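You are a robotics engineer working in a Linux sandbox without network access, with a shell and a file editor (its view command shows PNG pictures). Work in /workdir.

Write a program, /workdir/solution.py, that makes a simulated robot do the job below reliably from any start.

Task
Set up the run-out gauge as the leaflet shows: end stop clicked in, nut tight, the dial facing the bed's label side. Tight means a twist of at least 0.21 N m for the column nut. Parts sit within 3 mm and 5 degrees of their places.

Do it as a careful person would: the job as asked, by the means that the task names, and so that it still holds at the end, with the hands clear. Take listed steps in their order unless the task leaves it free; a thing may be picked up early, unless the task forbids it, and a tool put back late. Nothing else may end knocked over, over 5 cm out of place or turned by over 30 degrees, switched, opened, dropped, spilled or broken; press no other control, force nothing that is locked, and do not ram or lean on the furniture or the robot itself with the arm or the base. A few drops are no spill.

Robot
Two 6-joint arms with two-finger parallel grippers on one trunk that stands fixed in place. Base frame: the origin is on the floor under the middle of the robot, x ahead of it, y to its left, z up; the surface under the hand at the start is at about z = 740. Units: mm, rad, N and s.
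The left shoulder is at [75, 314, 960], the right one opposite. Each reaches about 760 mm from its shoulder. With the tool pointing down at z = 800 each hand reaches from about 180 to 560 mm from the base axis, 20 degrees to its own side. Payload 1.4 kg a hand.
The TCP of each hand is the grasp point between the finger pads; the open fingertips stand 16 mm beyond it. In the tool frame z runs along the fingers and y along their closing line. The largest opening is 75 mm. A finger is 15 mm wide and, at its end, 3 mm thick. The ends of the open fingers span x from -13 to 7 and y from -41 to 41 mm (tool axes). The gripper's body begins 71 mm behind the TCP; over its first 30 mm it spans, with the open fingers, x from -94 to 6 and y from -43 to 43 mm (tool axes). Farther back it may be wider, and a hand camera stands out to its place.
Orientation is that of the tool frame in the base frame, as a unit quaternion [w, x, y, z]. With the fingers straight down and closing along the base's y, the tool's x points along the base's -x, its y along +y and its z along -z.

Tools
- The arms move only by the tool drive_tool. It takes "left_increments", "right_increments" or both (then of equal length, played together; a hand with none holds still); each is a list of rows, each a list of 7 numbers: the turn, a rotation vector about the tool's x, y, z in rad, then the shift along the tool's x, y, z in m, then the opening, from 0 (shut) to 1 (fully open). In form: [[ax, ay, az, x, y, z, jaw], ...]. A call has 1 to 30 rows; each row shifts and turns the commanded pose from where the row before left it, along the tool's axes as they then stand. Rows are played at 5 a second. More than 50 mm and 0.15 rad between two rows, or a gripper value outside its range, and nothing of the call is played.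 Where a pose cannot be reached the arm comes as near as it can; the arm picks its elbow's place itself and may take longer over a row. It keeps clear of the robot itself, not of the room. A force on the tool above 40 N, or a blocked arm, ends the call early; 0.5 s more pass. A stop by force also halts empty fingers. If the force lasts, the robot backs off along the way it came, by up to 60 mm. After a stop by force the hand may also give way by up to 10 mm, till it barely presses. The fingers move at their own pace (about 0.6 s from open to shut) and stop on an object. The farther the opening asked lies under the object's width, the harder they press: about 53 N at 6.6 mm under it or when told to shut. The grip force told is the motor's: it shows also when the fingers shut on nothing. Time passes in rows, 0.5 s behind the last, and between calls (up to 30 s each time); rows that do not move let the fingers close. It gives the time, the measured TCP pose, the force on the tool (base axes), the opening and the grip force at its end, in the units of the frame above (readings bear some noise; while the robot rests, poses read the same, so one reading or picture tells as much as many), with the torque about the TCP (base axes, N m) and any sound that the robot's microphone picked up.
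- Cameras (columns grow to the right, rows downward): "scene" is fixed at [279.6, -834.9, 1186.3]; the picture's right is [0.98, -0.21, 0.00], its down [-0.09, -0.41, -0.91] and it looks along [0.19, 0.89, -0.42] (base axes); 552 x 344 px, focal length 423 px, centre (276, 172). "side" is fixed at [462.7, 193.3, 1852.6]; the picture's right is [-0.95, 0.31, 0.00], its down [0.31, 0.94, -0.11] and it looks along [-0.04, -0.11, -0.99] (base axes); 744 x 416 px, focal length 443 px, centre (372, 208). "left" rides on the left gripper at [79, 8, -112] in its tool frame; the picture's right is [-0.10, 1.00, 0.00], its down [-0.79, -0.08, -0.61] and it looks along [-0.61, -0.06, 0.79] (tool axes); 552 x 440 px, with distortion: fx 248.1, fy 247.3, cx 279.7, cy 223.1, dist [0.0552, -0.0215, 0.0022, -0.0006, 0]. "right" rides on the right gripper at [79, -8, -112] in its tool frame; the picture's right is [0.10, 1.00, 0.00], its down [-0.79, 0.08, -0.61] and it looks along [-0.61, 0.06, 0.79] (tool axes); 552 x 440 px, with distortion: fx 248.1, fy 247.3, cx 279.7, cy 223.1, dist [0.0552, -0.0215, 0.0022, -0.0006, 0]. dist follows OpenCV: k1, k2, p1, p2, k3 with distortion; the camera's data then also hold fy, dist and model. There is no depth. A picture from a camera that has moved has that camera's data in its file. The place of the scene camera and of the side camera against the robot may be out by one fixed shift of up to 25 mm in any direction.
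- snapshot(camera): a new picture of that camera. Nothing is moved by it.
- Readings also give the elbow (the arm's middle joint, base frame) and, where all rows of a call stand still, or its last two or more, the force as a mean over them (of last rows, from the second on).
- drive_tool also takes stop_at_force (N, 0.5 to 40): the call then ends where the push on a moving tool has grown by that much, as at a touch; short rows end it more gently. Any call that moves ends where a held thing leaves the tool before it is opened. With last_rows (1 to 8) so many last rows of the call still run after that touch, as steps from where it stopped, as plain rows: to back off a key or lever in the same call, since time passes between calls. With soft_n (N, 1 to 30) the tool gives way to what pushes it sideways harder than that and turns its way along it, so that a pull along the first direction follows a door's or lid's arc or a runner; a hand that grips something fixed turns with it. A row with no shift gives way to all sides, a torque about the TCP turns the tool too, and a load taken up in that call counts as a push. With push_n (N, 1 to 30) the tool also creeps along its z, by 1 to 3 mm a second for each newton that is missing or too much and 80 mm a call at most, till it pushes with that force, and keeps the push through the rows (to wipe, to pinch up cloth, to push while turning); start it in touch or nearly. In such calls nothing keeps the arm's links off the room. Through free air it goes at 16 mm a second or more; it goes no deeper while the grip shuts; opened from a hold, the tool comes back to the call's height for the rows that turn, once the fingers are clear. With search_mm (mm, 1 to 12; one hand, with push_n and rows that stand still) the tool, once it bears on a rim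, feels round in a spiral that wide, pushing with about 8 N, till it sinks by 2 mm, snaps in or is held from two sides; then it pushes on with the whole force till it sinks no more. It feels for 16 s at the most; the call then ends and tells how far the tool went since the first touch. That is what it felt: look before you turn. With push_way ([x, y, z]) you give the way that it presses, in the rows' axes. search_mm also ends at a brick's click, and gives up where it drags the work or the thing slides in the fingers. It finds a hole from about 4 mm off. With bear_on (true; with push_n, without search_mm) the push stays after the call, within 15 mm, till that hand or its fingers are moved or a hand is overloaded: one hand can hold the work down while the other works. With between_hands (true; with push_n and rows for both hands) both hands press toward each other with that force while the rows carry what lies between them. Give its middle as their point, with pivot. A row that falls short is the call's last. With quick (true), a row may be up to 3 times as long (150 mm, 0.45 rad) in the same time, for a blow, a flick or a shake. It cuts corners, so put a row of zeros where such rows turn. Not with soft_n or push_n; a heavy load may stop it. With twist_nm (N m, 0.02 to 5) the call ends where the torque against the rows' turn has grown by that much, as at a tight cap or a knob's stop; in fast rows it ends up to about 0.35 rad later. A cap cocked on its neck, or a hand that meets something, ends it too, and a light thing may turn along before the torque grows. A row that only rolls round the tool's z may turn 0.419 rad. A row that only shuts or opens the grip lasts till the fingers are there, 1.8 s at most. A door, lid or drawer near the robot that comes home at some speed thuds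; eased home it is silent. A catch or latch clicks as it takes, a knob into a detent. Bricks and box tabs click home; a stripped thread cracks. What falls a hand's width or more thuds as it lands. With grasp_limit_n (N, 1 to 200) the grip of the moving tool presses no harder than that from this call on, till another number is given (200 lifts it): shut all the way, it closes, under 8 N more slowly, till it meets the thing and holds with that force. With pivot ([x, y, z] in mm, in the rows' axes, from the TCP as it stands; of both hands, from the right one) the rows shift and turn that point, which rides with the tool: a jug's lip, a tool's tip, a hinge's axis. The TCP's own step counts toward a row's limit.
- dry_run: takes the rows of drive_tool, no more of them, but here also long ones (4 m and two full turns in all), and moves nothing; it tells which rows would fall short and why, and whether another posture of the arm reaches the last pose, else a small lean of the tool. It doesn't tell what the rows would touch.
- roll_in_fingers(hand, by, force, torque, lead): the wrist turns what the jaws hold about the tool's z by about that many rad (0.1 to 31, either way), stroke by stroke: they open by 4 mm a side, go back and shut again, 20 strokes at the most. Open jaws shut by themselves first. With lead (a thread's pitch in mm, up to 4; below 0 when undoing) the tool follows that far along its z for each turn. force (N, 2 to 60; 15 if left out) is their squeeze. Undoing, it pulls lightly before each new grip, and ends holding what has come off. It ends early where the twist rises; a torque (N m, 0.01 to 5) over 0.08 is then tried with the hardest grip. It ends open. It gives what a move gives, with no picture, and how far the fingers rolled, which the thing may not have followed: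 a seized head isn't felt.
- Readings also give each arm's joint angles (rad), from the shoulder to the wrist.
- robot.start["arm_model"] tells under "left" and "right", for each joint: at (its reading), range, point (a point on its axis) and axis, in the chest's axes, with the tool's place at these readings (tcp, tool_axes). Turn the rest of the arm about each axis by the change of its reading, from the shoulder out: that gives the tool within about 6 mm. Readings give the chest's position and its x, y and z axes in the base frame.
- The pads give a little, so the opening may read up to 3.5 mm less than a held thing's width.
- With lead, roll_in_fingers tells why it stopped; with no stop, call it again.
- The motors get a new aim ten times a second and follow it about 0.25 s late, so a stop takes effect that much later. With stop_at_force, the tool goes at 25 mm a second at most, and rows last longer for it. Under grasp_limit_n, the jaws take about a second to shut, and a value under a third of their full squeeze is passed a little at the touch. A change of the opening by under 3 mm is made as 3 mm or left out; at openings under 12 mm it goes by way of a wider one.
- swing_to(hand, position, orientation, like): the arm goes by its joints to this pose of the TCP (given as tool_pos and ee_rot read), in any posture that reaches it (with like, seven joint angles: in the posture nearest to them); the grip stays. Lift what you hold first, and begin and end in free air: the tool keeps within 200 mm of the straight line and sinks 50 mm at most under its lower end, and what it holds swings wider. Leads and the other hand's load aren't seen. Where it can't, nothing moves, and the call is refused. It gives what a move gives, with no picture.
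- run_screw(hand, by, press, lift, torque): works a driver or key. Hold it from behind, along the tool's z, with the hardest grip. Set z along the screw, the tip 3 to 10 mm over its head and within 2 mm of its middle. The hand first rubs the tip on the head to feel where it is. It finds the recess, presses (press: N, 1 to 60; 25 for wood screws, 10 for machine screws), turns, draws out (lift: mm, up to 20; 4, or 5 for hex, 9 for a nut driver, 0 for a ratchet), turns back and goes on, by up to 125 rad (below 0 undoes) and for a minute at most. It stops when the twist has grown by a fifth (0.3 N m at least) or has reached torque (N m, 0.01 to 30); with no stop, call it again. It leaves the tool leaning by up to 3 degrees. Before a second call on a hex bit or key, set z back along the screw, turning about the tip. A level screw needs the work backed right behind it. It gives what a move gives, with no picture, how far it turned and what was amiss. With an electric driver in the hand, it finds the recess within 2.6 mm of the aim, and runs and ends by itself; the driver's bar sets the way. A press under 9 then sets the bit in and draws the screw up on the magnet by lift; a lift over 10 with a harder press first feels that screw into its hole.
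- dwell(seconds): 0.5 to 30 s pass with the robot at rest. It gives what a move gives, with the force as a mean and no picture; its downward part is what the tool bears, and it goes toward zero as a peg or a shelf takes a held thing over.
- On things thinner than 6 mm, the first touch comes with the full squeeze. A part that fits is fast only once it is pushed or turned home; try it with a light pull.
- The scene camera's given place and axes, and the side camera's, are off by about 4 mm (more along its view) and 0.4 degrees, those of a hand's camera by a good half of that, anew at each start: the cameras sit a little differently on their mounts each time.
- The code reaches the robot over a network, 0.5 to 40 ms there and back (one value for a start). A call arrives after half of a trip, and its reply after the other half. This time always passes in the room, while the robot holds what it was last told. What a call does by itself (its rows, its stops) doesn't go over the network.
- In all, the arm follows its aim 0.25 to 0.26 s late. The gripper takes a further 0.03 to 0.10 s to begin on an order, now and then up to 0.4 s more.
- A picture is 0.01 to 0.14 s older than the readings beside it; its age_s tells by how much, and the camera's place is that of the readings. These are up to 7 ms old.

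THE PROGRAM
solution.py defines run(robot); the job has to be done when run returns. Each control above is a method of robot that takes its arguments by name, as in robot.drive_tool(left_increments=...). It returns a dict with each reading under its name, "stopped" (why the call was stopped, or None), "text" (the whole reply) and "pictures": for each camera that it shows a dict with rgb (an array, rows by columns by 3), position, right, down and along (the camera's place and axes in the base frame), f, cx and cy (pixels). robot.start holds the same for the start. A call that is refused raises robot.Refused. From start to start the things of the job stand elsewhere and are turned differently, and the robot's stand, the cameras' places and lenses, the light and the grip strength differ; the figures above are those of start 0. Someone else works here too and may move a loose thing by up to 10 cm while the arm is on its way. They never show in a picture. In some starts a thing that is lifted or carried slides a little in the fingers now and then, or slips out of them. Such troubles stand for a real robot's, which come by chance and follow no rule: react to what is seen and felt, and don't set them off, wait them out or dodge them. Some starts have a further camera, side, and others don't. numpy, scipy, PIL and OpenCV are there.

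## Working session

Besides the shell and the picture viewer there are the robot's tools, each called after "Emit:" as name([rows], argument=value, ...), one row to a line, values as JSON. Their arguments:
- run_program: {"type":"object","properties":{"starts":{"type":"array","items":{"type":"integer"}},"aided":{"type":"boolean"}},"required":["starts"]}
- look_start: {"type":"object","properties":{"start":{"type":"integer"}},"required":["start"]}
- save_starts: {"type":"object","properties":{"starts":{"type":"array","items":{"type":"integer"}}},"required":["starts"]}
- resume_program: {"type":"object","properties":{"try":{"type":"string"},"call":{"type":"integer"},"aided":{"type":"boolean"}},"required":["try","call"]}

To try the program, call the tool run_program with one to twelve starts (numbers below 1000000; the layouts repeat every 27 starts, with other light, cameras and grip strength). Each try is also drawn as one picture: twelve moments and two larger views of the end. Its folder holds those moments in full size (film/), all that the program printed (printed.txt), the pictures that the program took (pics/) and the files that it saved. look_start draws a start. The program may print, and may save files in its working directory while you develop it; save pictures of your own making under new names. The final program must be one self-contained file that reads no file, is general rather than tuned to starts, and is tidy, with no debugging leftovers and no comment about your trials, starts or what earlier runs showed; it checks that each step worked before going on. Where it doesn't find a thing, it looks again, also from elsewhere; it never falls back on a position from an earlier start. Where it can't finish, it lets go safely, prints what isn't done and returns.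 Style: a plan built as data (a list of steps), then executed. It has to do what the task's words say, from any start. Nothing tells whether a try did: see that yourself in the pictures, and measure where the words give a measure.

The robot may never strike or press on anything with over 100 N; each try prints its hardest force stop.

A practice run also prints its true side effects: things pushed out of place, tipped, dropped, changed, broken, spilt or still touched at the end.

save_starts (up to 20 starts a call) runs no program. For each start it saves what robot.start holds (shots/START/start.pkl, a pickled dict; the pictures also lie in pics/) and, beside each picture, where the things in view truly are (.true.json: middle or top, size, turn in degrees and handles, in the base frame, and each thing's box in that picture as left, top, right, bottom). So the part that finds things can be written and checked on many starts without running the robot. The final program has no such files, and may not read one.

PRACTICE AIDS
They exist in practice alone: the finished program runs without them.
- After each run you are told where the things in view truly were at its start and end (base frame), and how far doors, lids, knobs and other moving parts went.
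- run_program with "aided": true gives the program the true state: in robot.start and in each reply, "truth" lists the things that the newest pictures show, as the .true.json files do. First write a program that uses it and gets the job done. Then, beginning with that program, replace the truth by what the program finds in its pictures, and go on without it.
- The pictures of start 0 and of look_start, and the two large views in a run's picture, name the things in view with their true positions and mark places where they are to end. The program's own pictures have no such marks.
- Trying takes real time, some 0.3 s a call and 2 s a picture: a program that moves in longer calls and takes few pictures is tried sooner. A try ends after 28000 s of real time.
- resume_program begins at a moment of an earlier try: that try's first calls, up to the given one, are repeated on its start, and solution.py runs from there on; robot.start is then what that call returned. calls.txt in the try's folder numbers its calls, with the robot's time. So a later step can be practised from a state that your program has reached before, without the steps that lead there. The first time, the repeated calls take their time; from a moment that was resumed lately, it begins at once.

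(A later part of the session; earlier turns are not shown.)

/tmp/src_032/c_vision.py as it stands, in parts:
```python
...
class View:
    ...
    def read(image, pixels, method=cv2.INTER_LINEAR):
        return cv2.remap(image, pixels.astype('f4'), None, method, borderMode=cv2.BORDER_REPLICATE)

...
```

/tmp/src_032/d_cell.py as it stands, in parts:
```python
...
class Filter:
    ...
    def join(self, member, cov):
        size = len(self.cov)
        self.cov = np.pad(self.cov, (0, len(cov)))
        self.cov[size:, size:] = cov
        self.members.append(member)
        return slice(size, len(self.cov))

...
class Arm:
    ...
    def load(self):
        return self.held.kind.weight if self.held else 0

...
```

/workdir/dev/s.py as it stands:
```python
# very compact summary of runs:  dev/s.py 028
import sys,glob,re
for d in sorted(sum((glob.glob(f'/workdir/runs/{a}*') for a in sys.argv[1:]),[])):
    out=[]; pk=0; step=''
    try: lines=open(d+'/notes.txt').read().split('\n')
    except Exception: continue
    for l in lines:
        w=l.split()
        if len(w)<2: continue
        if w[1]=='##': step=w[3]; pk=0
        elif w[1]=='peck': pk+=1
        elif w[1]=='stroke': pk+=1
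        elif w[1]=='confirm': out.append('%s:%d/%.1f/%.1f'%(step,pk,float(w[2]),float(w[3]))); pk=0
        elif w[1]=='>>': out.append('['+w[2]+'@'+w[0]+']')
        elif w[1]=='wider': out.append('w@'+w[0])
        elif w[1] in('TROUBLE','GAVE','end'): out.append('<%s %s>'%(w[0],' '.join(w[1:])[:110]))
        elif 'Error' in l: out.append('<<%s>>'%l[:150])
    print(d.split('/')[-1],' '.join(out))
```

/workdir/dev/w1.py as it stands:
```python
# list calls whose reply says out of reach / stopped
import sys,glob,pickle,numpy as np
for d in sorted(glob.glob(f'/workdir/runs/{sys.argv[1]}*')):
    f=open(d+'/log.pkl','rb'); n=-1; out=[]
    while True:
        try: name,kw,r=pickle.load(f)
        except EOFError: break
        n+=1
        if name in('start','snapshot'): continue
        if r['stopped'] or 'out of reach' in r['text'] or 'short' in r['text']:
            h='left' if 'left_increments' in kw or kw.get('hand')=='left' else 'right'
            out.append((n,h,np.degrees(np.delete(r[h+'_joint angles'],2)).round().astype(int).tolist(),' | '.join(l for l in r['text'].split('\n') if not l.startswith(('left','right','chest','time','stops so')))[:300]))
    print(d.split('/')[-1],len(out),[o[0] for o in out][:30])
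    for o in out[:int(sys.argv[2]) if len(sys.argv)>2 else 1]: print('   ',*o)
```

Emit:
run_program(starts=[136,140,156,141,157,161,138,146,139,155])

```text
start 136: the program ran to its end; ended at 1245 s after 826 calls; force stops 0; side effects: none; picture: runs/033_start136/film.png
truly, at the start (base frame, mm): gauge bed middle [492.0, 10.0, 763.0], turned -75.0 degrees; roller stand middle [367.0, 344.0, 760.0], turned 126.0 degrees; roller stand middle [575.0, 335.0, 760.0], turned -137.0 degrees; steel roller middle [450.0, 227.0, 775.0], turned -93.0 degrees; steel roller middle [496.0, 224.0, 775.0], turned -93.0 degrees; steel roller middle [542.0, 221.0, 775.0], turned -93.0 degrees; steel roller middle [588.0, 219.0, 775.0], turned -93.0 degrees; square column middle [576.0, -323.0, 808.0], turned -87.0 degrees; test bar middle [331.0, -70.0, 764.0], turned -62.0 degrees; dial arm middle [501.0, -282.0, 747.0], turned -20.0 degrees; small dial indicator middle [653.0, -210.0, 749.0], turned 13.0 degrees; brass end stop middle [574.0, -261.0, 805.0], turned -87.0 degrees; column nut middle [418.0, -306.0, 747.0], turned 24.0 degrees; nylon bar rest middle [331.0, -70.0, 753.0], turned -62.0 degrees; nylon gauge holder middle [576.0, -323.0, 761.0], turned -87.0 degrees; nylon roller holder middle [519.0, 223.0, 760.0], turned -93.0 degrees
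truly, at the end (base frame, mm): gauge bed middle [492.0, 10.0, 763.0], turned -75.0 degrees; roller stand middle [451.0, 77.0, 778.0], turned 105.0 degrees; roller stand middle [489.0, -68.0, 778.0], turned -75.0 degrees; steel roller middle [468.0, 81.0, 793.0], turned -75.0 degrees; steel roller middle [435.0, 73.0, 793.0], turned -75.0 degrees; steel roller middle [506.0, -64.0, 793.0], turned -75.0 degrees; steel roller middle [473.0, -72.0, 793.0], turned -75.0 degrees; square column middle [526.0, 19.0, 812.0], turned -75.0 degrees; test bar middle [470.0, 5.0, 804.0], turned -75.0 degrees; dial arm middle [498.0, 11.0, 841.0], turned -74.0 degrees; small dial indicator middle [469.0, 3.0, 860.0], turned -76.0 degrees; brass end stop middle [438.0, 129.0, 781.0], turned -32.0 degrees; column nut middle [525.0, 18.0, 855.0], turned 22.0 degrees; long spacer middle [407.0, -578.0, 751.0], turned -88.0 degrees; short spacer middle [476.0, -555.0, 746.0], turned -88.0 degrees; long spacer middle [410.0, -648.0, 751.0], turned -88.0 degrees
fit the first stand: the roller stand has slipped out of the fingers; trying again
fit the second stand: the roller stand is not where it was; trying again
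fit the second roller: the roller has slipped out of the fingers; trying again
fit the fourth roller: the roller has slipped out of the fingers; trying again
fit the test bar: the test bar has slipped out of the fingers; trying again
fit the dial: the dial has slipped out of the fingers; trying again
DONE

start 140: the program ran to its end; ended at 6222 s after 1552 calls; force stops 0; side effects: runout roller on the floor; picture: runs/033_start140/film.png
truly, at the start (base frame, mm): gauge bed middle [531.0, 152.0, 763.0], turned 79.0 degrees; roller stand middle [313.0, 351.0, 760.0], turned -97.0 degrees; roller stand middle [450.0, 513.0, 760.0], turned 19.0 degrees; steel roller middle [423.0, 396.0, 775.0], turned -85.0 degrees; steel roller middle [469.0, 400.0, 775.0], turned -85.0 degrees; steel roller middle [514.0, 403.0, 775.0], turned -85.0 degrees; steel roller middle [560.0, 407.0, 775.0], turned -85.0 degrees; square column middle [487.0, -151.0, 808.0], turned -113.0 degrees; test bar middle [350.0, 162.0, 764.0], turned -74.0 degrees; dial arm middle [624.0, -321.0, 747.0], turned -148.0 degrees; small dial indicator middle [344.0, -226.0, 749.0], turned -70.0 degrees; brass end stop middle [511.0, -94.0, 805.0], turned -113.0 degrees; column nut middle [350.0, 1.0, 747.0], turned 90.0 degrees; nylon bar rest middle [350.0, 162.0, 753.0], turned -74.0 degrees; nylon gauge holder middle [487.0, -151.0, 761.0], turned -113.0 degrees; nylon roller holder middle [491.0, 402.0, 760.0], turned -85.0 degrees
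truly, at the end (base frame, mm): gauge bed middle [531.0, 152.0, 763.0], turned 79.0 degrees; roller stand middle [539.0, 74.0, 778.0], turned -100.0 degrees; roller stand middle [567.0, 221.0, 778.0], turned -101.0 degrees; steel roller middle [522.0, 77.0, 793.0], turned -100.0 degrees; steel roller middle [90.0, 642.0, 16.0], turned 96.0 degrees; steel roller middle [514.0, 403.0, 775.0], turned -85.0 degrees; steel roller middle [560.0, 407.0, 775.0], turned -85.0 degrees; square column middle [487.0, -151.0, 808.0], turned -113.0 degrees; test bar middle [350.0, 162.0, 764.0], turned -74.0 degrees; dial arm middle [624.0, -321.0, 747.0], turned -148.0 degrees; small dial indicator middle [344.0, -226.0, 749.0], turned -70.0 degrees; brass end stop middle [511.0, -94.0, 805.0], turned -113.0 degrees; column nut middle [350.0, 1.0, 747.0], turned 90.0 degrees; long spacer middle [413.0, -428.0, 751.0], turned -85.0 degrees; long spacer middle [419.0, -498.0, 751.0], turned -85.0 degrees; short spacer middle [482.0, -402.0, 746.0], turned -85.0 degrees
fit the first stand: the roller stand has slipped out of the fingers; trying again
fit the second roller: the roller has slipped out of the fingers; trying again
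fit the second roller: the roller is not to be found; trying again
fit the second roller: the left hand has not got to where it was sent; trying again
fit the second roller: the right hand has not got to where it was sent; trying again
fit the second roller: the right hand has not got to where it was sent; trying again
fit the second roller: the left hand has not got to where it was sent; trying again
fit the second roller: the left hand has not got to where it was sent; trying again
GAVE UP fit the second roller the roller is not to be found

start 156: the program ran to its end; ended at 620 s after 263 calls; force stops 0; side effects: none; picture: runs/033_start156/film.png
truly, at the start (base frame, mm): gauge bed middle [490.0, 127.0, 763.0], turned -83.0 degrees; roller stand middle [303.0, 354.0, 760.0], turned 27.0 degrees; roller stand middle [435.0, 458.0, 760.0], turned -31.0 degrees; steel roller middle [402.0, 336.0, 775.0], turned -89.0 degrees; steel roller middle [448.0, 337.0, 775.0], turned -89.0 degrees; steel roller middle [494.0, 338.0, 775.0], turned -89.0 degrees; steel roller middle [540.0, 339.0, 775.0], turned -89.0 degrees; square column middle [608.0, -116.0, 808.0], turned -86.0 degrees; test bar middle [351.0, 146.0, 764.0], turned -96.0 degrees; dial arm middle [351.0, -70.0, 747.0], turned -75.0 degrees; small dial indicator middle [323.0, -229.0, 749.0], turned 34.0 degrees; brass end stop middle [603.0, -54.0, 805.0], turned -86.0 degrees; column nut middle [520.0, -144.0, 747.0], turned -150.0 degrees; long spacer middle [411.0, -455.0, 751.0], turned -86.0 degrees; long spacer middle [416.0, -525.0, 751.0], turned -86.0 degrees; short spacer middle [479.0, -430.0, 746.0], turned -86.0 degrees
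truly, at the end (base frame, mm): gauge bed middle [490.0, 127.0, 763.0], turned -83.0 degrees; roller stand middle [111.0, 192.0, 59.0], turned 164.0 degrees; roller stand middle [435.0, 458.0, 760.0], turned -31.0 degrees; steel roller middle [402.0, 336.0, 775.0], turned -89.0 degrees; steel roller middle [448.0, 337.0, 775.0], turned -89.0 degrees; steel roller middle [494.0, 338.0, 775.0], turned -89.0 degrees; steel roller middle [540.0, 339.0, 775.0], turned -89.0 degrees; square column middle [608.0, -116.0, 808.0], turned -86.0 degrees; test bar middle [351.0, 146.0, 764.0], turned -96.0 degrees; dial arm middle [351.0, -70.0, 747.0], turned -75.0 degrees; small dial indicator middle [323.0, -229.0, 749.0], turned 34.0 degrees; brass end stop middle [603.0, -54.0, 805.0], turned -86.0 degrees; column nut middle [520.0, -144.0, 747.0], turned -150.0 degrees; long spacer middle [411.0, -455.0, 751.0], turned -86.0 degrees; long spacer middle [416.0, -525.0, 751.0], turned -86.0 degrees; nylon roller holder middle [471.0, 338.0, 760.0], turned -89.0 degrees
fit the first stand: the roller stand has slipped out of the fingers; trying again
fit the first stand: the roller stand is not to be found; trying again
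fit the first stand: the roller stand is not to be found; trying again
fit the first stand: the roller stand is not to be found; trying again
fit the first stand: the roller stand is not to be found; trying again
fit the first stand: the roller stand is not to be found; trying again
fit the first stand: the roller stand is not to be found; trying again
GAVE UP fit the first stand the roller stand is not to be found

start 141: the program ran to its end; ended at 1154 s after 783 calls; force stops 0; side effects: none; picture: runs/033_start141/film.png
truly, at the start (base frame, mm): gauge bed middle [458.0, -13.0, 763.0], turned -96.0 degrees; roller stand middle [499.0, 334.0, 760.0], turned 59.0 degrees; roller stand middle [414.0, 320.0, 760.0], turned 97.0 degrees; steel roller middle [406.0, 232.0, 775.0], turned -105.0 degrees; steel roller middle [451.0, 220.0, 775.0], turned -105.0 degrees; steel roller middle [495.0, 208.0, 775.0], turned -105.0 degrees; steel roller middle [540.0, 196.0, 775.0], turned -105.0 degrees; square column middle [557.0, -309.0, 808.0], turned -93.0 degrees; test bar middle [335.0, 40.0, 764.0], turned -90.0 degrees; dial arm middle [475.0, -269.0, 747.0], turned 162.0 degrees; small dial indicator middle [605.0, -150.0, 749.0], turned 90.0 degrees; brass end stop middle [560.0, -247.0, 805.0], turned -93.0 degrees; column nut middle [673.0, -337.0, 747.0], turned 20.0 degrees; nylon bar rest middle [335.0, 40.0, 753.0], turned -90.0 degrees; nylon roller holder middle [473.0, 214.0, 760.0], turned -105.0 degrees; nylon gauge holder middle [557.0, -309.0, 761.0], turned -93.0 degrees
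truly, at the end (base frame, mm): gauge bed middle [458.0, -13.0, 763.0], turned -96.0 degrees; roller stand middle [429.0, -86.0, 778.0], turned 84.0 degrees; roller stand middle [443.0, 64.0, 778.0], turned 84.0 degrees; steel roller middle [460.0, 62.0, 793.0], turned 84.0 degrees; steel roller middle [427.0, 65.0, 793.0], turned -96.0 degrees; steel roller middle [446.0, -87.0, 793.0], turned -96.0 degrees; steel roller middle [412.0, -84.0, 793.0], turned -96.0 degrees; square column middle [493.0, -16.0, 812.0], turned -96.0 degrees; test bar middle [436.0, -10.0, 804.0], turned -95.0 degrees; dial arm middle [464.0, -14.0, 841.0], turned -96.0 degrees; small dial indicator middle [435.0, -11.0, 860.0], turned -95.0 degrees; brass end stop middle [449.0, 117.0, 781.0], turned 117.0 degrees; column nut middle [492.0, -16.0, 855.0], turned -14.0 degrees; long spacer middle [364.0, -585.0, 751.0], turned -93.0 degrees; short spacer middle [434.0, -568.0, 746.0], turned -93.0 degrees; long spacer middle [360.0, -655.0, 751.0], turned -93.0 degrees
fit the first roller: the roller has slipped out of the fingers; trying again
fit the end stop: the end stop has slipped out of the fingers; trying again
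fit the nut: the column nut has slipped out of the fingers; trying again
DONE

start 157: the program ran to its end; ended at 1286 s after 897 calls; force stops 0; side effects: none; picture: runs/033_start157/film.png
truly, at the start (base frame, mm): gauge bed middle [517.0, -33.0, 763.0], turned -88.0 degrees; roller stand middle [394.0, 308.0, 760.0], turned -170.0 degrees; roller stand middle [503.0, 365.0, 760.0], turned -64.0 degrees; steel roller middle [474.0, 236.0, 775.0], turned -93.0 degrees; steel roller middle [520.0, 233.0, 775.0], turned -93.0 degrees; steel roller middle [566.0, 231.0, 775.0], turned -93.0 degrees; steel roller middle [612.0, 228.0, 775.0], turned -93.0 degrees; square column middle [657.0, -327.0, 808.0], turned -109.0 degrees; test bar middle [389.0, -5.0, 764.0], turned -91.0 degrees; dial arm middle [399.0, -270.0, 747.0], turned -122.0 degrees; small dial indicator middle [553.0, -254.0, 749.0], turned 72.0 degrees; brass end stop middle [678.0, -268.0, 805.0], turned -109.0 degrees; column nut middle [516.0, -340.0, 747.0], turned 88.0 degrees; long spacer middle [444.0, -564.0, 751.0], turned -91.0 degrees; long spacer middle [442.0, -634.0, 751.0], turned -91.0 degrees; short spacer middle [514.0, -546.0, 746.0], turned -91.0 degrees
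truly, at the end (base frame, mm): gauge bed middle [517.0, -33.0, 763.0], turned -88.0 degrees; roller stand middle [492.0, 41.0, 778.0], turned -88.0 degrees; roller stand middle [498.0, -109.0, 778.0], turned 92.0 degrees; steel roller middle [509.0, 42.0, 793.0], turned -88.0 degrees; steel roller middle [476.0, 40.0, 793.0], turned -88.0 degrees; steel roller middle [514.0, -109.0, 793.0], turned -88.0 degrees; steel roller middle [481.0, -110.0, 793.0], turned -88.0 degrees; square column middle [552.0, -32.0, 812.0], turned -88.0 degrees; test bar middle [495.0, -33.0, 804.0], turned -88.0 degrees; dial arm middle [523.0, -33.0, 841.0], turned -88.0 degrees; small dial indicator middle [494.0, -34.0, 860.0], turned -88.0 degrees; brass end stop middle [490.0, 94.0, 781.0], turned -50.0 degrees; column nut middle [551.0, -32.0, 855.0], turned -172.0 degrees; long spacer middle [444.0, -564.0, 751.0], turned -91.0 degrees; long spacer middle [442.0, -634.0, 751.0], turned -91.0 degrees; nylon roller holder middle [541.0, 232.0, 760.0], turned -93.0 degrees
fit the second stand: the roller stand has slipped out of the fingers; trying again
fit the first roller: the roller has slipped out of the fingers; trying again
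fit the end stop: the end stop has slipped out of the fingers; trying again
fit the nut: the column nut has slipped out of the fingers; trying again
fit the dial: the dial does not sit in its place; trying again
DONE

start 161: the program ran to its end; ended at 1145 s after 741 calls; force stops 0; side effects: none; picture: runs/033_start161/film.png
truly, at the start (base frame, mm): gauge bed middle [426.0, -19.0, 763.0], turned -105.0 degrees; roller stand middle [480.0, 316.0, 760.0], turned -151.0 degrees; roller stand middle [395.0, 272.0, 760.0], turned 113.0 degrees; steel roller middle [420.0, 192.0, 775.0], turned -94.0 degrees; steel roller middle [465.0, 189.0, 775.0], turned -94.0 degrees; steel roller middle [511.0, 186.0, 775.0], turned -94.0 degrees; steel roller middle [557.0, 183.0, 775.0], turned -94.0 degrees; square column middle [557.0, -265.0, 808.0], turned -97.0 degrees; test bar middle [263.0, 15.0, 764.0], turned -85.0 degrees; dial arm middle [436.0, -279.0, 747.0], turned -154.0 degrees; small dial indicator middle [336.0, -340.0, 749.0], turned -21.0 degrees; brass end stop middle [564.0, -204.0, 805.0], turned -97.0 degrees; column nut middle [353.0, -245.0, 747.0], turned -7.0 degrees; nylon bar rest middle [263.0, 15.0, 753.0], turned -85.0 degrees; nylon gauge holder middle [557.0, -265.0, 761.0], turned -97.0 degrees; nylon roller holder middle [488.0, 188.0, 760.0], turned -94.0 degrees
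truly, at the end (base frame, mm): gauge bed middle [426.0, -19.0, 763.0], turned -105.0 degrees; roller stand middle [385.0, -86.0, 778.0], turned -105.0 degrees; roller stand middle [425.0, 59.0, 778.0], turned 75.0 degrees; steel roller middle [441.0, 55.0, 793.0], turned 75.0 degrees; steel roller middle [408.0, 63.0, 793.0], turned -105.0 degrees; steel roller middle [402.0, -90.0, 793.0], turned -105.0 degrees; steel roller middle [369.0, -81.0, 793.0], turned -105.0 degrees; square column middle [461.0, -29.0, 812.0], turned -16.0 degrees; test bar middle [405.0, -13.0, 804.0], turned -105.0 degrees; dial arm middle [433.0, -20.0, 841.0], turned -106.0 degrees; small dial indicator middle [405.0, -12.0, 860.0], turned -106.0 degrees; brass end stop middle [439.0, 110.0, 781.0], turned -52.0 degrees; column nut middle [460.0, -29.0, 855.0], turned 14.0 degrees; long spacer middle [302.0, -602.0, 751.0], turned -94.0 degrees; short spacer middle [373.0, -586.0, 746.0], turned -94.0 degrees; long spacer middle [297.0, -672.0, 751.0], turned -94.0 degrees
fit the first roller: the roller has slipped out of the fingers; trying again
fit the first roller: the roller has slipped out of the fingers; trying again
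fit the end stop: the end stop has slipped out of the fingers; trying again
fit the nut: the column nut has slipped out of the fingers; trying again
DONE

start 138: the program ran to its end; ended at 1165 s after 763 calls; force stops 0; side effects: none; picture: runs/033_start138/film.png
truly, at the start (base frame, mm): gauge bed middle [443.0, 79.0, 763.0], turned -81.0 degrees; roller stand middle [481.0, 448.0, 760.0], turned -8.0 degrees; roller stand middle [293.0, 236.0, 760.0], turned -113.0 degrees; steel roller middle [412.0, 282.0, 775.0], turned -81.0 degrees; steel roller middle [458.0, 290.0, 775.0], turned -81.0 degrees; steel roller middle [503.0, 297.0, 775.0], turned -81.0 degrees; steel roller middle [548.0, 305.0, 775.0], turned -81.0 degrees; square column middle [546.0, -205.0, 808.0], turned -70.0 degrees; test bar middle [306.0, 61.0, 764.0], turned -85.0 degrees; dial arm middle [354.0, -113.0, 747.0], turned -175.0 degrees; small dial indicator middle [416.0, -209.0, 749.0], turned -116.0 degrees; brass end stop middle [525.0, -146.0, 805.0], turned -70.0 degrees; column nut middle [300.0, -125.0, 747.0], turned 82.0 degrees; nylon bar rest middle [306.0, 61.0, 753.0], turned -85.0 degrees; nylon roller holder middle [480.0, 293.0, 760.0], turned -81.0 degrees; nylon gauge holder middle [546.0, -205.0, 761.0], turned -70.0 degrees
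truly, at the end (base frame, mm): gauge bed middle [443.0, 79.0, 763.0], turned -81.0 degrees; roller stand middle [433.0, 2.0, 778.0], turned -81.0 degrees; roller stand middle [410.0, 150.0, 778.0], turned -81.0 degrees; steel roller middle [426.0, 152.0, 793.0], turned -81.0 degrees; steel roller middle [393.0, 147.0, 793.0], turned -81.0 degrees; steel roller middle [450.0, 5.0, 793.0], turned -81.0 degrees; steel roller middle [417.0, 0.0, 793.0], turned -81.0 degrees; square column middle [478.0, 85.0, 812.0], turned 99.0 degrees; test bar middle [421.0, 77.0, 804.0], turned -81.0 degrees; dial arm middle [449.0, 80.0, 841.0], turned -81.0 degrees; small dial indicator middle [420.0, 75.0, 860.0], turned -81.0 degrees; brass end stop middle [401.0, 203.0, 781.0], turned -24.0 degrees; column nut middle [477.0, 85.0, 855.0], turned 80.0 degrees; long spacer middle [407.0, -509.0, 751.0], turned -85.0 degrees; long spacer middle [413.0, -579.0, 751.0], turned -85.0 degrees; short spacer middle [475.0, -483.0, 746.0], turned -85.0 degrees
fit the third roller: the roller has slipped out of the fingers; trying again
fit the column: the column has slipped out of the fingers; trying again
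fit the dial: the dial has slipped out of the fingers; trying again
fit the dial: the dial does not go in; trying again
DONE

start 146: the program ran to its end; ended at 1929 s after 955 calls; force stops 0; side effects: none; picture: runs/033_start146/film.png
truly, at the start (base frame, mm): gauge bed middle [452.0, 56.0, 763.0], turned -94.0 degrees; roller stand middle [355.0, 271.0, 760.0], turned -82.0 degrees; roller stand middle [376.0, 364.0, 760.0], turned 12.0 degrees; steel roller middle [491.0, 281.0, 775.0], turned -87.0 degrees; steel roller middle [537.0, 284.0, 775.0], turned -87.0 degrees; steel roller middle [583.0, 286.0, 775.0], turned -87.0 degrees; steel roller middle [629.0, 288.0, 775.0], turned -87.0 degrees; square column middle [473.0, -209.0, 808.0], turned -101.0 degrees; test bar middle [302.0, -23.0, 764.0], turned -121.0 degrees; dial arm middle [420.0, -349.0, 747.0], turned -118.0 degrees; small dial indicator middle [598.0, -36.0, 749.0], turned -95.0 degrees; brass end stop middle [485.0, -148.0, 805.0], turned -101.0 degrees; column nut middle [652.0, -247.0, 747.0], turned -120.0 degrees; nylon bar rest middle [303.0, -23.0, 753.0], turned -121.0 degrees; nylon gauge holder middle [473.0, -209.0, 761.0], turned -101.0 degrees; nylon roller holder middle [560.0, 285.0, 760.0], turned -87.0 degrees
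truly, at the end (base frame, mm): gauge bed middle [452.0, 56.0, 763.0], turned -94.0 degrees; roller stand middle [435.0, 132.0, 778.0], turned -94.0 degrees; roller stand middle [425.0, -17.0, 778.0], turned -94.0 degrees; steel roller middle [451.0, 132.0, 793.0], turned -94.0 degrees; steel roller middle [418.0, 134.0, 793.0], turned -94.0 degrees; steel roller middle [442.0, -18.0, 793.0], turned -94.0 degrees; steel roller middle [408.0, -16.0, 793.0], turned -94.0 degrees; square column middle [487.0, 54.0, 812.0], turned -4.0 degrees; test bar middle [430.0, 58.0, 804.0], turned -94.0 degrees; dial arm middle [458.0, 55.0, 841.0], turned -94.0 degrees; small dial indicator middle [429.0, 57.0, 860.0], turned -94.0 degrees; brass end stop middle [438.0, 186.0, 781.0], turned -28.0 degrees; column nut middle [486.0, 54.0, 855.0], turned -112.0 degrees; long spacer middle [312.0, -473.0, 751.0], turned -95.0 degrees; long spacer middle [306.0, -542.0, 751.0], turned -95.0 degrees; short spacer middle [383.0, -459.0, 746.0], turned -95.0 degrees
fit the third roller: the roller has slipped out of the fingers; trying again
fit the column: the column has slipped out of the fingers; trying again
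fit the column: the column has moved; trying again
fit the column: the column is not where it was; trying again
fit the column: the left arm does not reach so far; trying again
fit the column: the column is not where it was; trying again
fit the dial: the dial has slipped out of the fingers; trying again
fit the dial: the dial does not sit in its place; trying again
DONE

start 139: the program ran to its end; ended at 1253 s after 839 calls; force stops 0; side effects: none; picture: runs/033_start139/film.png
truly, at the start (base frame, mm): gauge bed middle [553.0, 87.0, 763.0], turned -72.0 degrees; roller stand middle [365.0, 334.0, 760.0], turned -77.0 degrees; roller stand middle [379.0, 433.0, 760.0], turned 6.0 degrees; steel roller middle [495.0, 330.0, 775.0], turned -57.0 degrees; steel roller middle [534.0, 355.0, 775.0], turned -57.0 degrees; steel roller middle [572.0, 380.0, 775.0], turned -57.0 degrees; steel roller middle [611.0, 405.0, 775.0], turned -57.0 degrees; square column middle [696.0, -190.0, 808.0], turned -73.0 degrees; test bar middle [383.0, 175.0, 764.0], turned -88.0 degrees; dial arm middle [413.0, -101.0, 747.0], turned -58.0 degrees; small dial indicator middle [631.0, -327.0, 749.0], turned -89.0 degrees; brass end stop middle [678.0, -131.0, 805.0], turned -73.0 degrees; column nut middle [442.0, -199.0, 747.0], turned -163.0 degrees; long spacer middle [522.0, -473.0, 751.0], turned -84.0 degrees; long spacer middle [529.0, -543.0, 751.0], turned -84.0 degrees; short spacer middle [589.0, -446.0, 746.0], turned -84.0 degrees
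truly, at the end (base frame, mm): gauge bed middle [553.0, 87.0, 763.0], turned -72.0 degrees; roller stand middle [509.0, 151.0, 778.0], turned -72.0 degrees; roller stand middle [556.0, 9.0, 778.0], turned -72.0 degrees; steel roller middle [525.0, 156.0, 793.0], turned -72.0 degrees; steel roller middle [493.0, 145.0, 793.0], turned -72.0 degrees; steel roller middle [572.0, 14.0, 793.0], turned -72.0 degrees; steel roller middle [540.0, 3.0, 793.0], turned -72.0 degrees; square column middle [587.0, 98.0, 812.0], turned -71.0 degrees; test bar middle [532.0, 80.0, 805.0], turned -72.0 degrees; dial arm middle [559.0, 89.0, 841.0], turned -73.0 degrees; small dial indicator middle [531.0, 81.0, 860.0], turned -70.0 degrees; brass end stop middle [492.0, 202.0, 781.0], turned -38.0 degrees; column nut middle [587.0, 97.0, 855.0], turned -158.0 degrees; nylon bar rest middle [379.0, 174.0, 753.0], turned -89.0 degrees; long spacer middle [522.0, -473.0, 751.0], turned -84.0 degrees; nylon roller holder middle [552.0, 367.0, 760.0], turned -57.0 degrees
fit the second stand: the roller stand has slipped out of the fingers; trying again
fit the fourth roller: the roller has slipped out of the fingers; trying again
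fit the dial arm: the dial arm is not where it was; trying again
fit the dial arm: the dial arm has slipped out of the fingers; trying again
fit the nut: the nut does not sit in its place; trying again
DONE

start 155: the program ran to its end; ended at 1144 s after 748 calls; force stops 0; side effects: none; picture: runs/033_start155/film.png
truly, at the start (base frame, mm): gauge bed middle [477.0, 39.0, 763.0], turned -82.0 degrees; roller stand middle [379.0, 280.0, 760.0], turned 119.0 degrees; roller stand middle [380.0, 410.0, 760.0], turned 43.0 degrees; steel roller middle [494.0, 294.0, 775.0], turned -65.0 degrees; steel roller middle [535.0, 313.0, 775.0], turned -65.0 degrees; steel roller middle [577.0, 332.0, 775.0], turned -65.0 degrees; steel roller middle [619.0, 351.0, 775.0], turned -65.0 degrees; square column middle [557.0, -231.0, 808.0], turned -102.0 degrees; test bar middle [350.0, 79.0, 764.0], turned -96.0 degrees; dial arm middle [360.0, -308.0, 747.0], turned 120.0 degrees; small dial indicator middle [371.0, -203.0, 749.0], turned 47.0 degrees; brass end stop middle [570.0, -170.0, 805.0], turned -102.0 degrees; column nut middle [636.0, -88.0, 747.0], turned 7.0 degrees; nylon bar rest middle [350.0, 79.0, 753.0], turned -96.0 degrees; nylon gauge holder middle [557.0, -231.0, 761.0], turned -102.0 degrees; nylon roller holder middle [556.0, 322.0, 760.0], turned -65.0 degrees
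truly, at the end (base frame, mm): gauge bed middle [477.0, 39.0, 763.0], turned -82.0 degrees; roller stand middle [445.0, 111.0, 778.0], turned 98.0 degrees; roller stand middle [465.0, -38.0, 778.0], turned -83.0 degrees; steel roller middle [462.0, 113.0, 793.0], turned -82.0 degrees; steel roller middle [429.0, 108.0, 793.0], turned -82.0 degrees; steel roller middle [482.0, -35.0, 793.0], turned -83.0 degrees; steel roller middle [449.0, -40.0, 793.0], turned 97.0 degrees; square column middle [512.0, 44.0, 812.0], turned -82.0 degrees; test bar middle [455.0, 37.0, 805.0], turned -82.0 degrees; dial arm middle [483.0, 40.0, 841.0], turned 98.0 degrees; small dial indicator middle [454.0, 36.0, 860.0], turned -82.0 degrees; brass end stop middle [438.0, 164.0, 781.0], turned -34.0 degrees; column nut middle [512.0, 44.0, 855.0], turned 4.0 degrees; long spacer middle [372.0, -508.0, 751.0], turned -90.0 degrees; long spacer middle [371.0, -578.0, 751.0], turned -90.0 degrees; short spacer middle [442.0, -488.0, 746.0], turned -90.0 degrees
fit the second stand: the roller stand has slipped out of the fingers; trying again
fit the fourth roller: the roller has slipped out of the fingers; trying again
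fit the dial arm: the dial arm has slipped out of the fingers; trying again
fit the dial arm: the dial arm has moved; trying again
DONE
```

```bash
cd /workdir && cp -r src /tmp/src_033; python - <<'E'
import glob,re
for d in sorted(glob.glob('runs/033*')):
    out=[]; L=open(d+'/notes.txt').read().split('\n'); want=False
    for l in L:
        if 'DROP' in l: out.append('\n   D'+l.split()[0]+re.sub(r'\.\d','',l[l.index('['):]))
        elif 'slipped' in l:
            if not out or not out[-1].startswith('\n   D'): out.append('\n   real'+l.split()[0])
            out.append(l.split()[-7]); want=True
        elif want and ' pick ' in l: out.append('->'+l.split()[0]+re.sub(r'\.\d','',l[l.index('['):])); want=False
    print(d[5:],' '.join(out).replace('\n  ',';'))
E
grep -h -A1 askew runs/033*/notes.txt | grep -v '^--' | grep -v see | awk '{printf "%s ", ($2=="askew"? $3 : "("$4")")}'
```

```text
033_start136 ; D36[361 339 854] stand ->46[357 338 761] ; D157[496 210 825] roller ->167[452 184 755] ; real259 roller ->267[571 151 755] ; D411[340 -74 817] bar ->421[332 -68 768] ; real743 dial ->755[660 -162 749]
033_start138 ; D155[507 161 823] roller ->166[654 120 755] ; D308[543 -75 878] column ->318[469 -91 749] ; D669[482 -160 878] dial ->681[374 -200 750]
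033_start139 ; D65[492 257 872] stand ->77[415 146 757] ; D260[613 206 840] roller ->270[614 208 755] ; D436[486 -103 802] arm ->448[493 -99 747]
033_start140 ; D39[480 231 865] stand ->49[450 281 760] ; D148[531 232 851] roller
033_start141 ; D93[403 193 852] roller ->103[399 173 756] ; D260[435 39 895] stop ->272[436 -2 765] ; D458[643 -326 823] nut ->468[671 -314 747]
033_start146 ; D157[520 89 819] roller ->180[654 102 755] ; D301[502 -136 856] column ->314[582 -70 751] ; D706[423 -41 931] dial ->828[374 -277 748]
033_start155 ; D65[458 322 958] stand ->75[472 367 753] ; D234[558 86 852] roller ->245[669 -69 756] ; D422[489 -224 822] arm ->434[511 -254 757]
033_start156 ; D34[364 335 841] stand
033_start157 ; real64 stand ->72[540 331 752] ; D140[486 239 859] roller ->150[489 295 756] ; D306[540 23 913] stop ->319[537 24 792] ; D485[575 -218 840] nut ->495[573 -218 747]
033_start161 ; D95[422 180 855] roller ->105[424 156 759] ; real116 roller ->124[424 159 756] ; D276[477 -0 882] stop ->289[473 1 792] ; D436[340 -243 882] nut ->448[377 -233 746]
-0.78 (0.00) 0.03 -0.94 (-0.04) -0.43 -2.49 (-0.04) -1.82 (-0.15) -0.40 -1.58 (0.04) 0.01 -1.34 (-0.04) -0.13 -1.56 (-0.04) -0.28 -1.65 (-0.03) -0.26 -1.73 (-0.03) -0.47 
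```

```bash
cd /workdir && python dev/s.py 033 | sed 's/ w@[0-9]*//g; s/TROUBLE fit the //g; s/has slipped out of the fingers/SLIP/g; s/ [0-9]*:[0-9]\/[01]\.[0-9]\/[0-2]\.[0-9]//g' | cut -c1-700; grep -c miss runs/033_start140/notes.txt; grep '^ *[0-9]* miss' runs/033_start140/notes.txt | awk '{printf "%s:%s%.0f/%.0f ",$1,substr($3,1,1),$4,$5}'; echo; grep -h '^ *[0-9]* miss' runs/032*/notes.txt | awk '{printf "%s:%s%.0f/%.0f ",$1,substr($3,1,1),$4,$5}'
```

```text
033_start136 [DROP@36] <38 first stand the roller stand SLIP> [search@40] <77 second stand the roller stand is not where it was> [search@79] [DROP@157] <159 second roller the roller SLIP> [search@161] [hand_over@180] <259 fourth roller the roller SLIP> [search@261] [hand_over@280] [DROP@411] <413 test bar the test bar SLIP> [search@415] 13:24/0.6/0.4 [hand_over@742] <743 dial the dial SLIP> [search@745] [hand_over@767] <826 end real 2374s>
033_start138 [DROP@155] <157 third roller the roller SLIP> [search@159] [hand_over@180] [DROP@308] <310 column the column SLIP> [search@312] [set_down@334] 9:12/0.8/1.8 13:18/0.3/0.6 [DROP@669] <671 dial the dial SLIP> [search@673] [hand_over@694] <724 dial the dial does not go in> 15:0/2.3/2.3 <763 end real 2200s>
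033_start139 [DROP@65] <67 second stand the roller stand SLIP> [search@69] [hand_over@89] [set_down@106] [DROP@260] <262 fourth roller the roller SLIP> [search@264] <415 dial arm the dial arm is not where it was> [search@417] [DROP@436] <438 dial arm the dial arm SLIP> [search@440] 12:3/1.3/6.4 <511 nut the nut does not sit in its place> 13:26/0.6/0.5 [hand_over@784] 14:6/2.1/1.2 <839 end real 2447s>
033_start140 [DROP@39] <41 first stand the roller stand SLIP> [search@43] [DROP@148] <150 second roller the roller SLIP> [search@152] <364 second roller the roller is not to be found> [search@366] <593 second roller the left hand has not got to where it was sent> [search@595] <730 second roller the right hand has not got to where it was sent> [search@732] <838 second roller the right hand has not got to where it was sent> [search@840] <1052 second roller the left hand has not got to where it was sent> [search@1054] <1309 second roller the left hand has not got to where it was sent> [search@1311] <1549 second roller the roller is not to be found> <1549 GAVE UP the roller is not to be found> <
033_start141 [DROP@93] <95 first roller the roller SLIP> [search@97] [hand_over@115] 6:6/2.2/0.1 [DROP@260] <262 end stop the end stop SLIP> [search@264] [hand_over@284] 10:5/2.1/1.4 [DROP@458] <460 nut the column nut SLIP> [search@462] 13:22/0.3/0.7 [set_down@714] <783 end real 2115s>
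033_start146 [DROP@157] <159 third roller the roller SLIP> [search@161] [DROP@301] <303 column the column SLIP> [search@307] <318 column the column has moved> [nudge@320] <324 column the column is not where it was> [search@326] <338 column the left arm does not reach so far> [nudge@340] <344 column the column is not where it was> [search@346] [set_down@370] 13:21/0.3/0.1 [hand_over@687] [DROP@706] <708 dial the dial SLIP> [search@710] [hand_over@840] 14:27/2.8/2.3 <904 dial the dial does not sit in its place> <955 end real 3374s>
033_start155 [DROP@65] <67 second stand the roller stand SLIP> [search@69] [hand_over@87] [DROP@234] <236 fourth roller the roller SLIP> [search@238] [set_down@401] [DROP@422] <424 dial arm the dial arm SLIP> [search@426] [hand_over@447] <453 dial arm the dial arm has moved> [hand_over@455] 13:22/0.4/0.4 <748 end real 2072s>
033_start156 [DROP@34] <36 first stand the roller stand SLIP> [search@38] <68 first stand the roller stand is not to be found> [search@70] <100 first stand the roller stand is not to be found> [search@102] <132 first stand the roller stand is not to be found> [search@134] <164 first stand the roller stand is not to be found> [search@166] <196 first stand the roller stand is not to be found> [search@198] <228 first stand the roller stand is not to be found> [search@230] <260 first stand the roller stand is not to be found> <260 GAVE UP the roller stand is not to be found> <263 end real 1061s>
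033_start157 <64 second stand the roller stand SLIP> [search@66] [hand_over@87] [DROP@140] <142 first roller the roller SLIP> [search@144] [hand_over@162] [DROP@306] <308 end stop the end stop SLIP> [search@310] [DROP@485] <487 nut the column nut SLIP> [search@489] [set_down@508] 13:28/0.4/0.6 [hand_over@793] 14:5/2.9/1.2 <829 dial the dial does not sit in its place> <897 end real 2476s>
033_start161 [DROP@95] <97 first roller the roller SLIP> [search@99] <116 first roller the roller SLIP> [search@118] [hand_over@137] [DROP@276] <278 end stop the end stop SLIP> [search@280] [DROP@436] <438 nut the column nut SLIP> [search@440] [hand_over@461] 13:21/0.2/1.9 14:14/1.5/0.7 <741 end real 2108s>
25
27:l8/1 28:l5/0 153:l4/1 199:l5/1 340:r4/1 592:l5/13 610:l4/0 729:r4/8 837:r21/18 1051:l7/17 1284:r5/1 1308:l7/15 1338:l4/1 1356:l1/2 1358:l9/2 1361:l5/1 1363:l5/1 1365:l4/1 
40:l4/0 62:l4/1 247:r4/1 327:l6/1 332:l6/1 629:r5/1 118:l5/0 179:l6/1 209:l5/1 240:r4/1 320:r5/1 388:r5/0 472:r5/0 618:r4/1 645:r5/1 184:l4/0 216:r6/1 221:r4/1 238:l5/1 303:l7/1 308:l5/1 594:r5/0 599:r5/1 630:r5/1 97:r4/0 160:l4/1 340:r4/1 500:l6/1 623:r5/1 628:r4/1 17:r5/0 124:l4/1 155:l4/0 188:l4/0 255:r5/1 269:r5/1 305:r5/0 319:l5/0 325:l5/0 400:l4/1 402:r4/0 642:r4/1 99:l4/0 129:r5/0 145:r4/0 158:l4/0 160:r4/0 178:r5/0 180:l6/1 188:l4/1 224:l5/0 348:r4/0 366:l4/1 397:l5/1 418:l4/0 443:l4/0 601:r6/1 66:l4/1 164:l5/1 194:l4/0 235:r4/0 282:r8/1 304:r4/0 309:r5/1 339:r5/1 377:l5/1 380:r4/1 409:r5/1 457:r4/0 639:r7/1 641:r4/0 660:l4/0 23:l4/0 65:l4/0 157:l4/0 228:r4/1 357:r5/0 363:r5/1 373:r4/1 391:r5/1 593:l6/1 611:l5/1 17:r5/0 55:l5/0 71:l5/1 195:l4/0 308:r4/1 334:l5/0 550:r4/1 568:r5/0 50:r5/0 162:l6/1 227:l5/0 292:l4/1 704:r5/1 706:l6/1 709:r4/1 
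```

```bash
cd /workdir && export OMP_NUM_THREADS=1; python dev/w1.py 033 0 | cut -c1-200; python - <<'E'
import pickle,numpy as np
f=open('runs/033_start140/log.pkl','rb')
for n in range(1310):
    name,kw,r=pickle.load(f)
    if n in(592,729,837,1051,1308):
        h='left' if 'left_increments' in kw else 'right'
        print(n,np.degrees(np.delete(r[h+'_joint angles'],2)).round(),np.round(r[h+'_tool_pos']),[l[50:] for l in r['text'].split('\n') if 'reach' in l])
E
n(){ awk -v a=$2 -v b=$3 '$1>=a && $1<=b' runs/033_start$1/notes.txt | cut -c1-130; echo; }; n 157 812 860 | grep -v ' see '; n 146 860 925 | grep -v ' see ' | awk '!/peck/ || NR%4==0'; n 138 712 726| grep -v ' see '; n 139 500 535 | grep -v ' see '
```

```text
033_start136 2 [259, 743]
033_start138 0 []
033_start139 0 []
033_start140 6 [27, 592, 729, 837, 1051, 1308]
033_start141 0 []
033_start146 0 []
033_start155 0 []
033_start156 0 []
033_start157 1 [64]
033_start161 1 [116]
592 [ 39. -12. 137.  57. 110.  19.] [205. 240. 894.] ["rm can: row 12 (row 12: the arm would meet the robot's body; short by 3.0 mm and 0.105 rad)"]
729 [ 60.  18. 109.  56.  89.  43.] [176. -32. 874.] ["arm can: row 15 (row 15: the arm would meet the robot's body; short by 3.0 mm and 0.105 rad)"]
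837 [ 58.  17. 111.  59.  89.  51.] [172. -50. 876.] ["arm can: row 15 (row 15: the arm would meet the robot's body; short by 7.0 mm and 0.105 rad)"]
1051 [ 35. -25. 138.  59. 107.  23.] [200. 239. 915.] ["rm can: row 14 (row 14: the arm would meet the robot's body; short by 2.0 mm and 0.087 rad)"]
1308 [  9. -37. 142.  58.  94.  25.] [205. 270. 925.] ["rm can: row 11 (row 11: the arm would meet the robot's body; short by 3.0 mm and 0.122 rad)"]
 816 wider dial 0.50 0.78 1.09
 819 hover [-1.4 -2.2 39.3 -0.9 0.3 -0.3]
 820   peck 0 aim [0.0 0.0] miss [-2.6 0.6 29.6]
 821   peck 0 aim [1.0 -0.2] miss [-1.6 0.0 19.3]
 822   peck 0 aim [1.4 -0.2] miss [-1.1 -0.0 10.1]
 823   peck 0 aim [1.5 -0.1] miss [-1.1 -0.6 2.1]
 824   peck 0 aim [1.6 0.1] miss [-1.3 -2.3 0.9]
 829 confirm 2.89 1.19 [0.9 0.8] [0.1 -2.8 0.8 -1.2 -0.0 -0.2]
 829 TROUBLE fit the dial the dial does not sit in its place
 831 pick dial right cost 2.28 tilt 29 w 55.00 at [507.3 -30.9 860.0]
 846 held, off plan [0.1 -2.5 0.8 0.3 -0.1 0.2] opening 54.40
 846 carry fit 1.16
 851 wider dial 0.34 0.72 0.94
 854 hover [0.4 -0.1 45.1 -0.1 0.2 0.3]
 855   peck 0 aim [0.0 0.0] miss [-1.2 -2.2 38.6]
 856   peck 1 aim [0.2 1.2] miss [-1.0 -1.2 29.2]
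 857   peck 0 aim [0.7 1.3] miss [0.1 -0.6 21.9]
 858   peck 0 aim [0.5 1.2] miss [0.6 -1.0 14.3]
 859   peck 0 aim [0.1 1.3] miss [0.7 -1.3 7.4]
 860   peck 0 aim [-0.2 1.5] miss [0.1 -0.2 1.7]

 866 hover [-0.3 -0.7 40.6 -0.2 0.7 0.3]
 869   peck 2 aim [0.8 0.3] miss [1.2 0.5 36.9]
 873   peck 6 aim [-1.0 0.0] miss [-0.3 -1.4 37.3]
 879   peck 0 aim [-0.0 1.8] miss [-0.5 -2.4 14.4]
 883   peck 4 aim [-0.5 2.7] miss [-0.1 -1.9 12.1]
 889   peck 8 aim [1.9 4.1] miss [-1.6 -3.8 11.2]
 893   peck 12 aim [0.9 4.1] miss [-1.5 -2.9 9.0]
 899   peck 1 aim [1.4 3.7] miss [-2.2 -2.5 0.8]
 904 confirm 2.83 2.26 [0.8 0.8] [1.0 -2.4 1.0 -1.4 -1.6 0.8]
 904 TROUBLE fit the dial the dial does not sit in its place
 906 pick dial left cost 1.46 tilt 14 w 55.00 at [427.7 52.7 860.3]
 920 held, off plan [-0.8 -0.4 0.3 0.5 1.2 -0.2] opening 54.40
 920 carry fit 0.73
 925 wider dial 0.41 0.57 0.55
 925 slid in the fingers 6.61 0.57 0.70

 714 carry fit 0.81
 720 wider dial 0.32 0.66 2.03
 722 slid in the fingers 39.59 0.58 0.76
 723 wider dial 0.50 0.78 2.98
 723 hover [9.4 -0.9 42.3 0.1 -14.4 0.3]
 724 TROUBLE fit the dial the dial does not go in
 726 carry fit 3.11

 500 wider column nut 0.27 0.84 1.47
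 502 wider column nut 0.30 0.87 1.40
 503 wider column nut 0.31 0.89 1.38
 503 hover [-0.7 1.4 13.5 1.4 -1.5 0.1]
 504   peck 0 aim [0.0 0.0] miss [-0.8 -0.8 8.4]
 505   peck 1 aim [0.0 0.6] miss [-1.8 -0.3 3.5]
 506   peck 0 aim [0.9 0.5] miss [-2.0 -0.4 -1.0]
 511 wider column nut 0.29 0.83 2.26
 511 confirm 1.30 6.42 [0.8 0.8] [-0.8 -1.1 -4.8 -6.4 0.1 -0.0]
 511 TROUBLE fit the nut the nut does not sit in its place
 513 pick column nut left cost 3.74 tilt 39 w 28.00 at [588.1 93.1 858.1]
 519 wider column nut 0.33 0.76 1.20
 529 held, off plan [-0.0 -1.2 0.4 0.6 0.3 0.1] opening 27.00
 529 carry fit 1.83
```

```bash
cd /workdir && export OMP_NUM_THREADS=1; awk '$1>=480 && $1<=529' runs/033_start139/notes.txt | grep -E 'see|held' | cut -c1-90; cat dev/ov.py | head -20; python dev/ov.py 033_start139 499 500 502 503 510 511 c3 176,130,376,330 x2
```

```text
 480    see l column 0.63/0.56 d0.3 arm 0.76/0.96 d0.4
 484    see l nut 0.84/1.00 d1.6
 487    see l nut 0.81/1.00 d0.7
 489    see l nut 0.86/1.00 d0.5
 492    see l nut 0.84/1.00 d0.2
 495    see l nut 0.87/0.80 d1.7
 495 held, off plan [-0.6 -0.2 0.1 0.4 0.1 -0.0] opening 27.00
 497    see l nut 0.89/0.80 d0.7
 499    see l column 0.59/0.44 d0.2 nut 0.90/0.82 d0.4
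 500    see r column 0.67/0.37 d4.5 nut 0.84/0.85 d3.9
 502    see l column 0.59/0.45 d0.6 nut 0.87/0.80 d6.1
 503    see r column 0.74/0.36 d1.1 nut 0.89/0.76 d6.3
 510    see l column 0.63/0.34 d0.8 nut 0.78/1.00 d3.7
 511    see r column 0.68/0.30 d0.6 nut 0.83/1.00 d7.3
 517    see l nut 0.83/1.00 d7.2
 519    see l nut 0.76/1.00 d3.5
 522    see l nut 0.76/1.00 d2.9
 526    see l nut 0.79/1.00 d1.7
 529    see l nut 0.81/0.87 d0.7
 529 held, off plan [-0.0 -1.2 0.4 0.6 0.3 0.1] opening 27.00
import sys,glob,cv2,numpy as np
sys.path.insert(0,'/workdir/dev'); from mont import mont
d=glob.glob(f'/workdir/runs/{sys.argv[1]}*')[0]; crop=[300,60,800,520]; k=1; cols=3; ims=[]
for a in sys.argv[2:]:
    if ',' in a: crop=list(map(int,a.split(',')))
    elif a[0]=='x': k=float(a[1:])
    elif a[0]=='c': cols=int(a[1:])
    else:
        im=cv2.imread(f'{d}/ov/{int(a):04d}.jpg')[crop[1]:crop[3],crop[0]:crop[2]]; im=cv2.resize(im,None,fx=k,fy=k,interpolation=cv2.INTER_AREA if k<1 else cv2.INTER_CUBIC); cv2.putText(im,a,(3,18),0,.6,(0,255,255),2); ims.append(im)
mont(ims,min(cols,len(ims)),'/workdir/v/t.png')
```

```bash
cd /workdir && python dev/ov.py 033_start139 499 500 502 503 510 511 c3 380,120,760,440
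```

```text
(no output)
```

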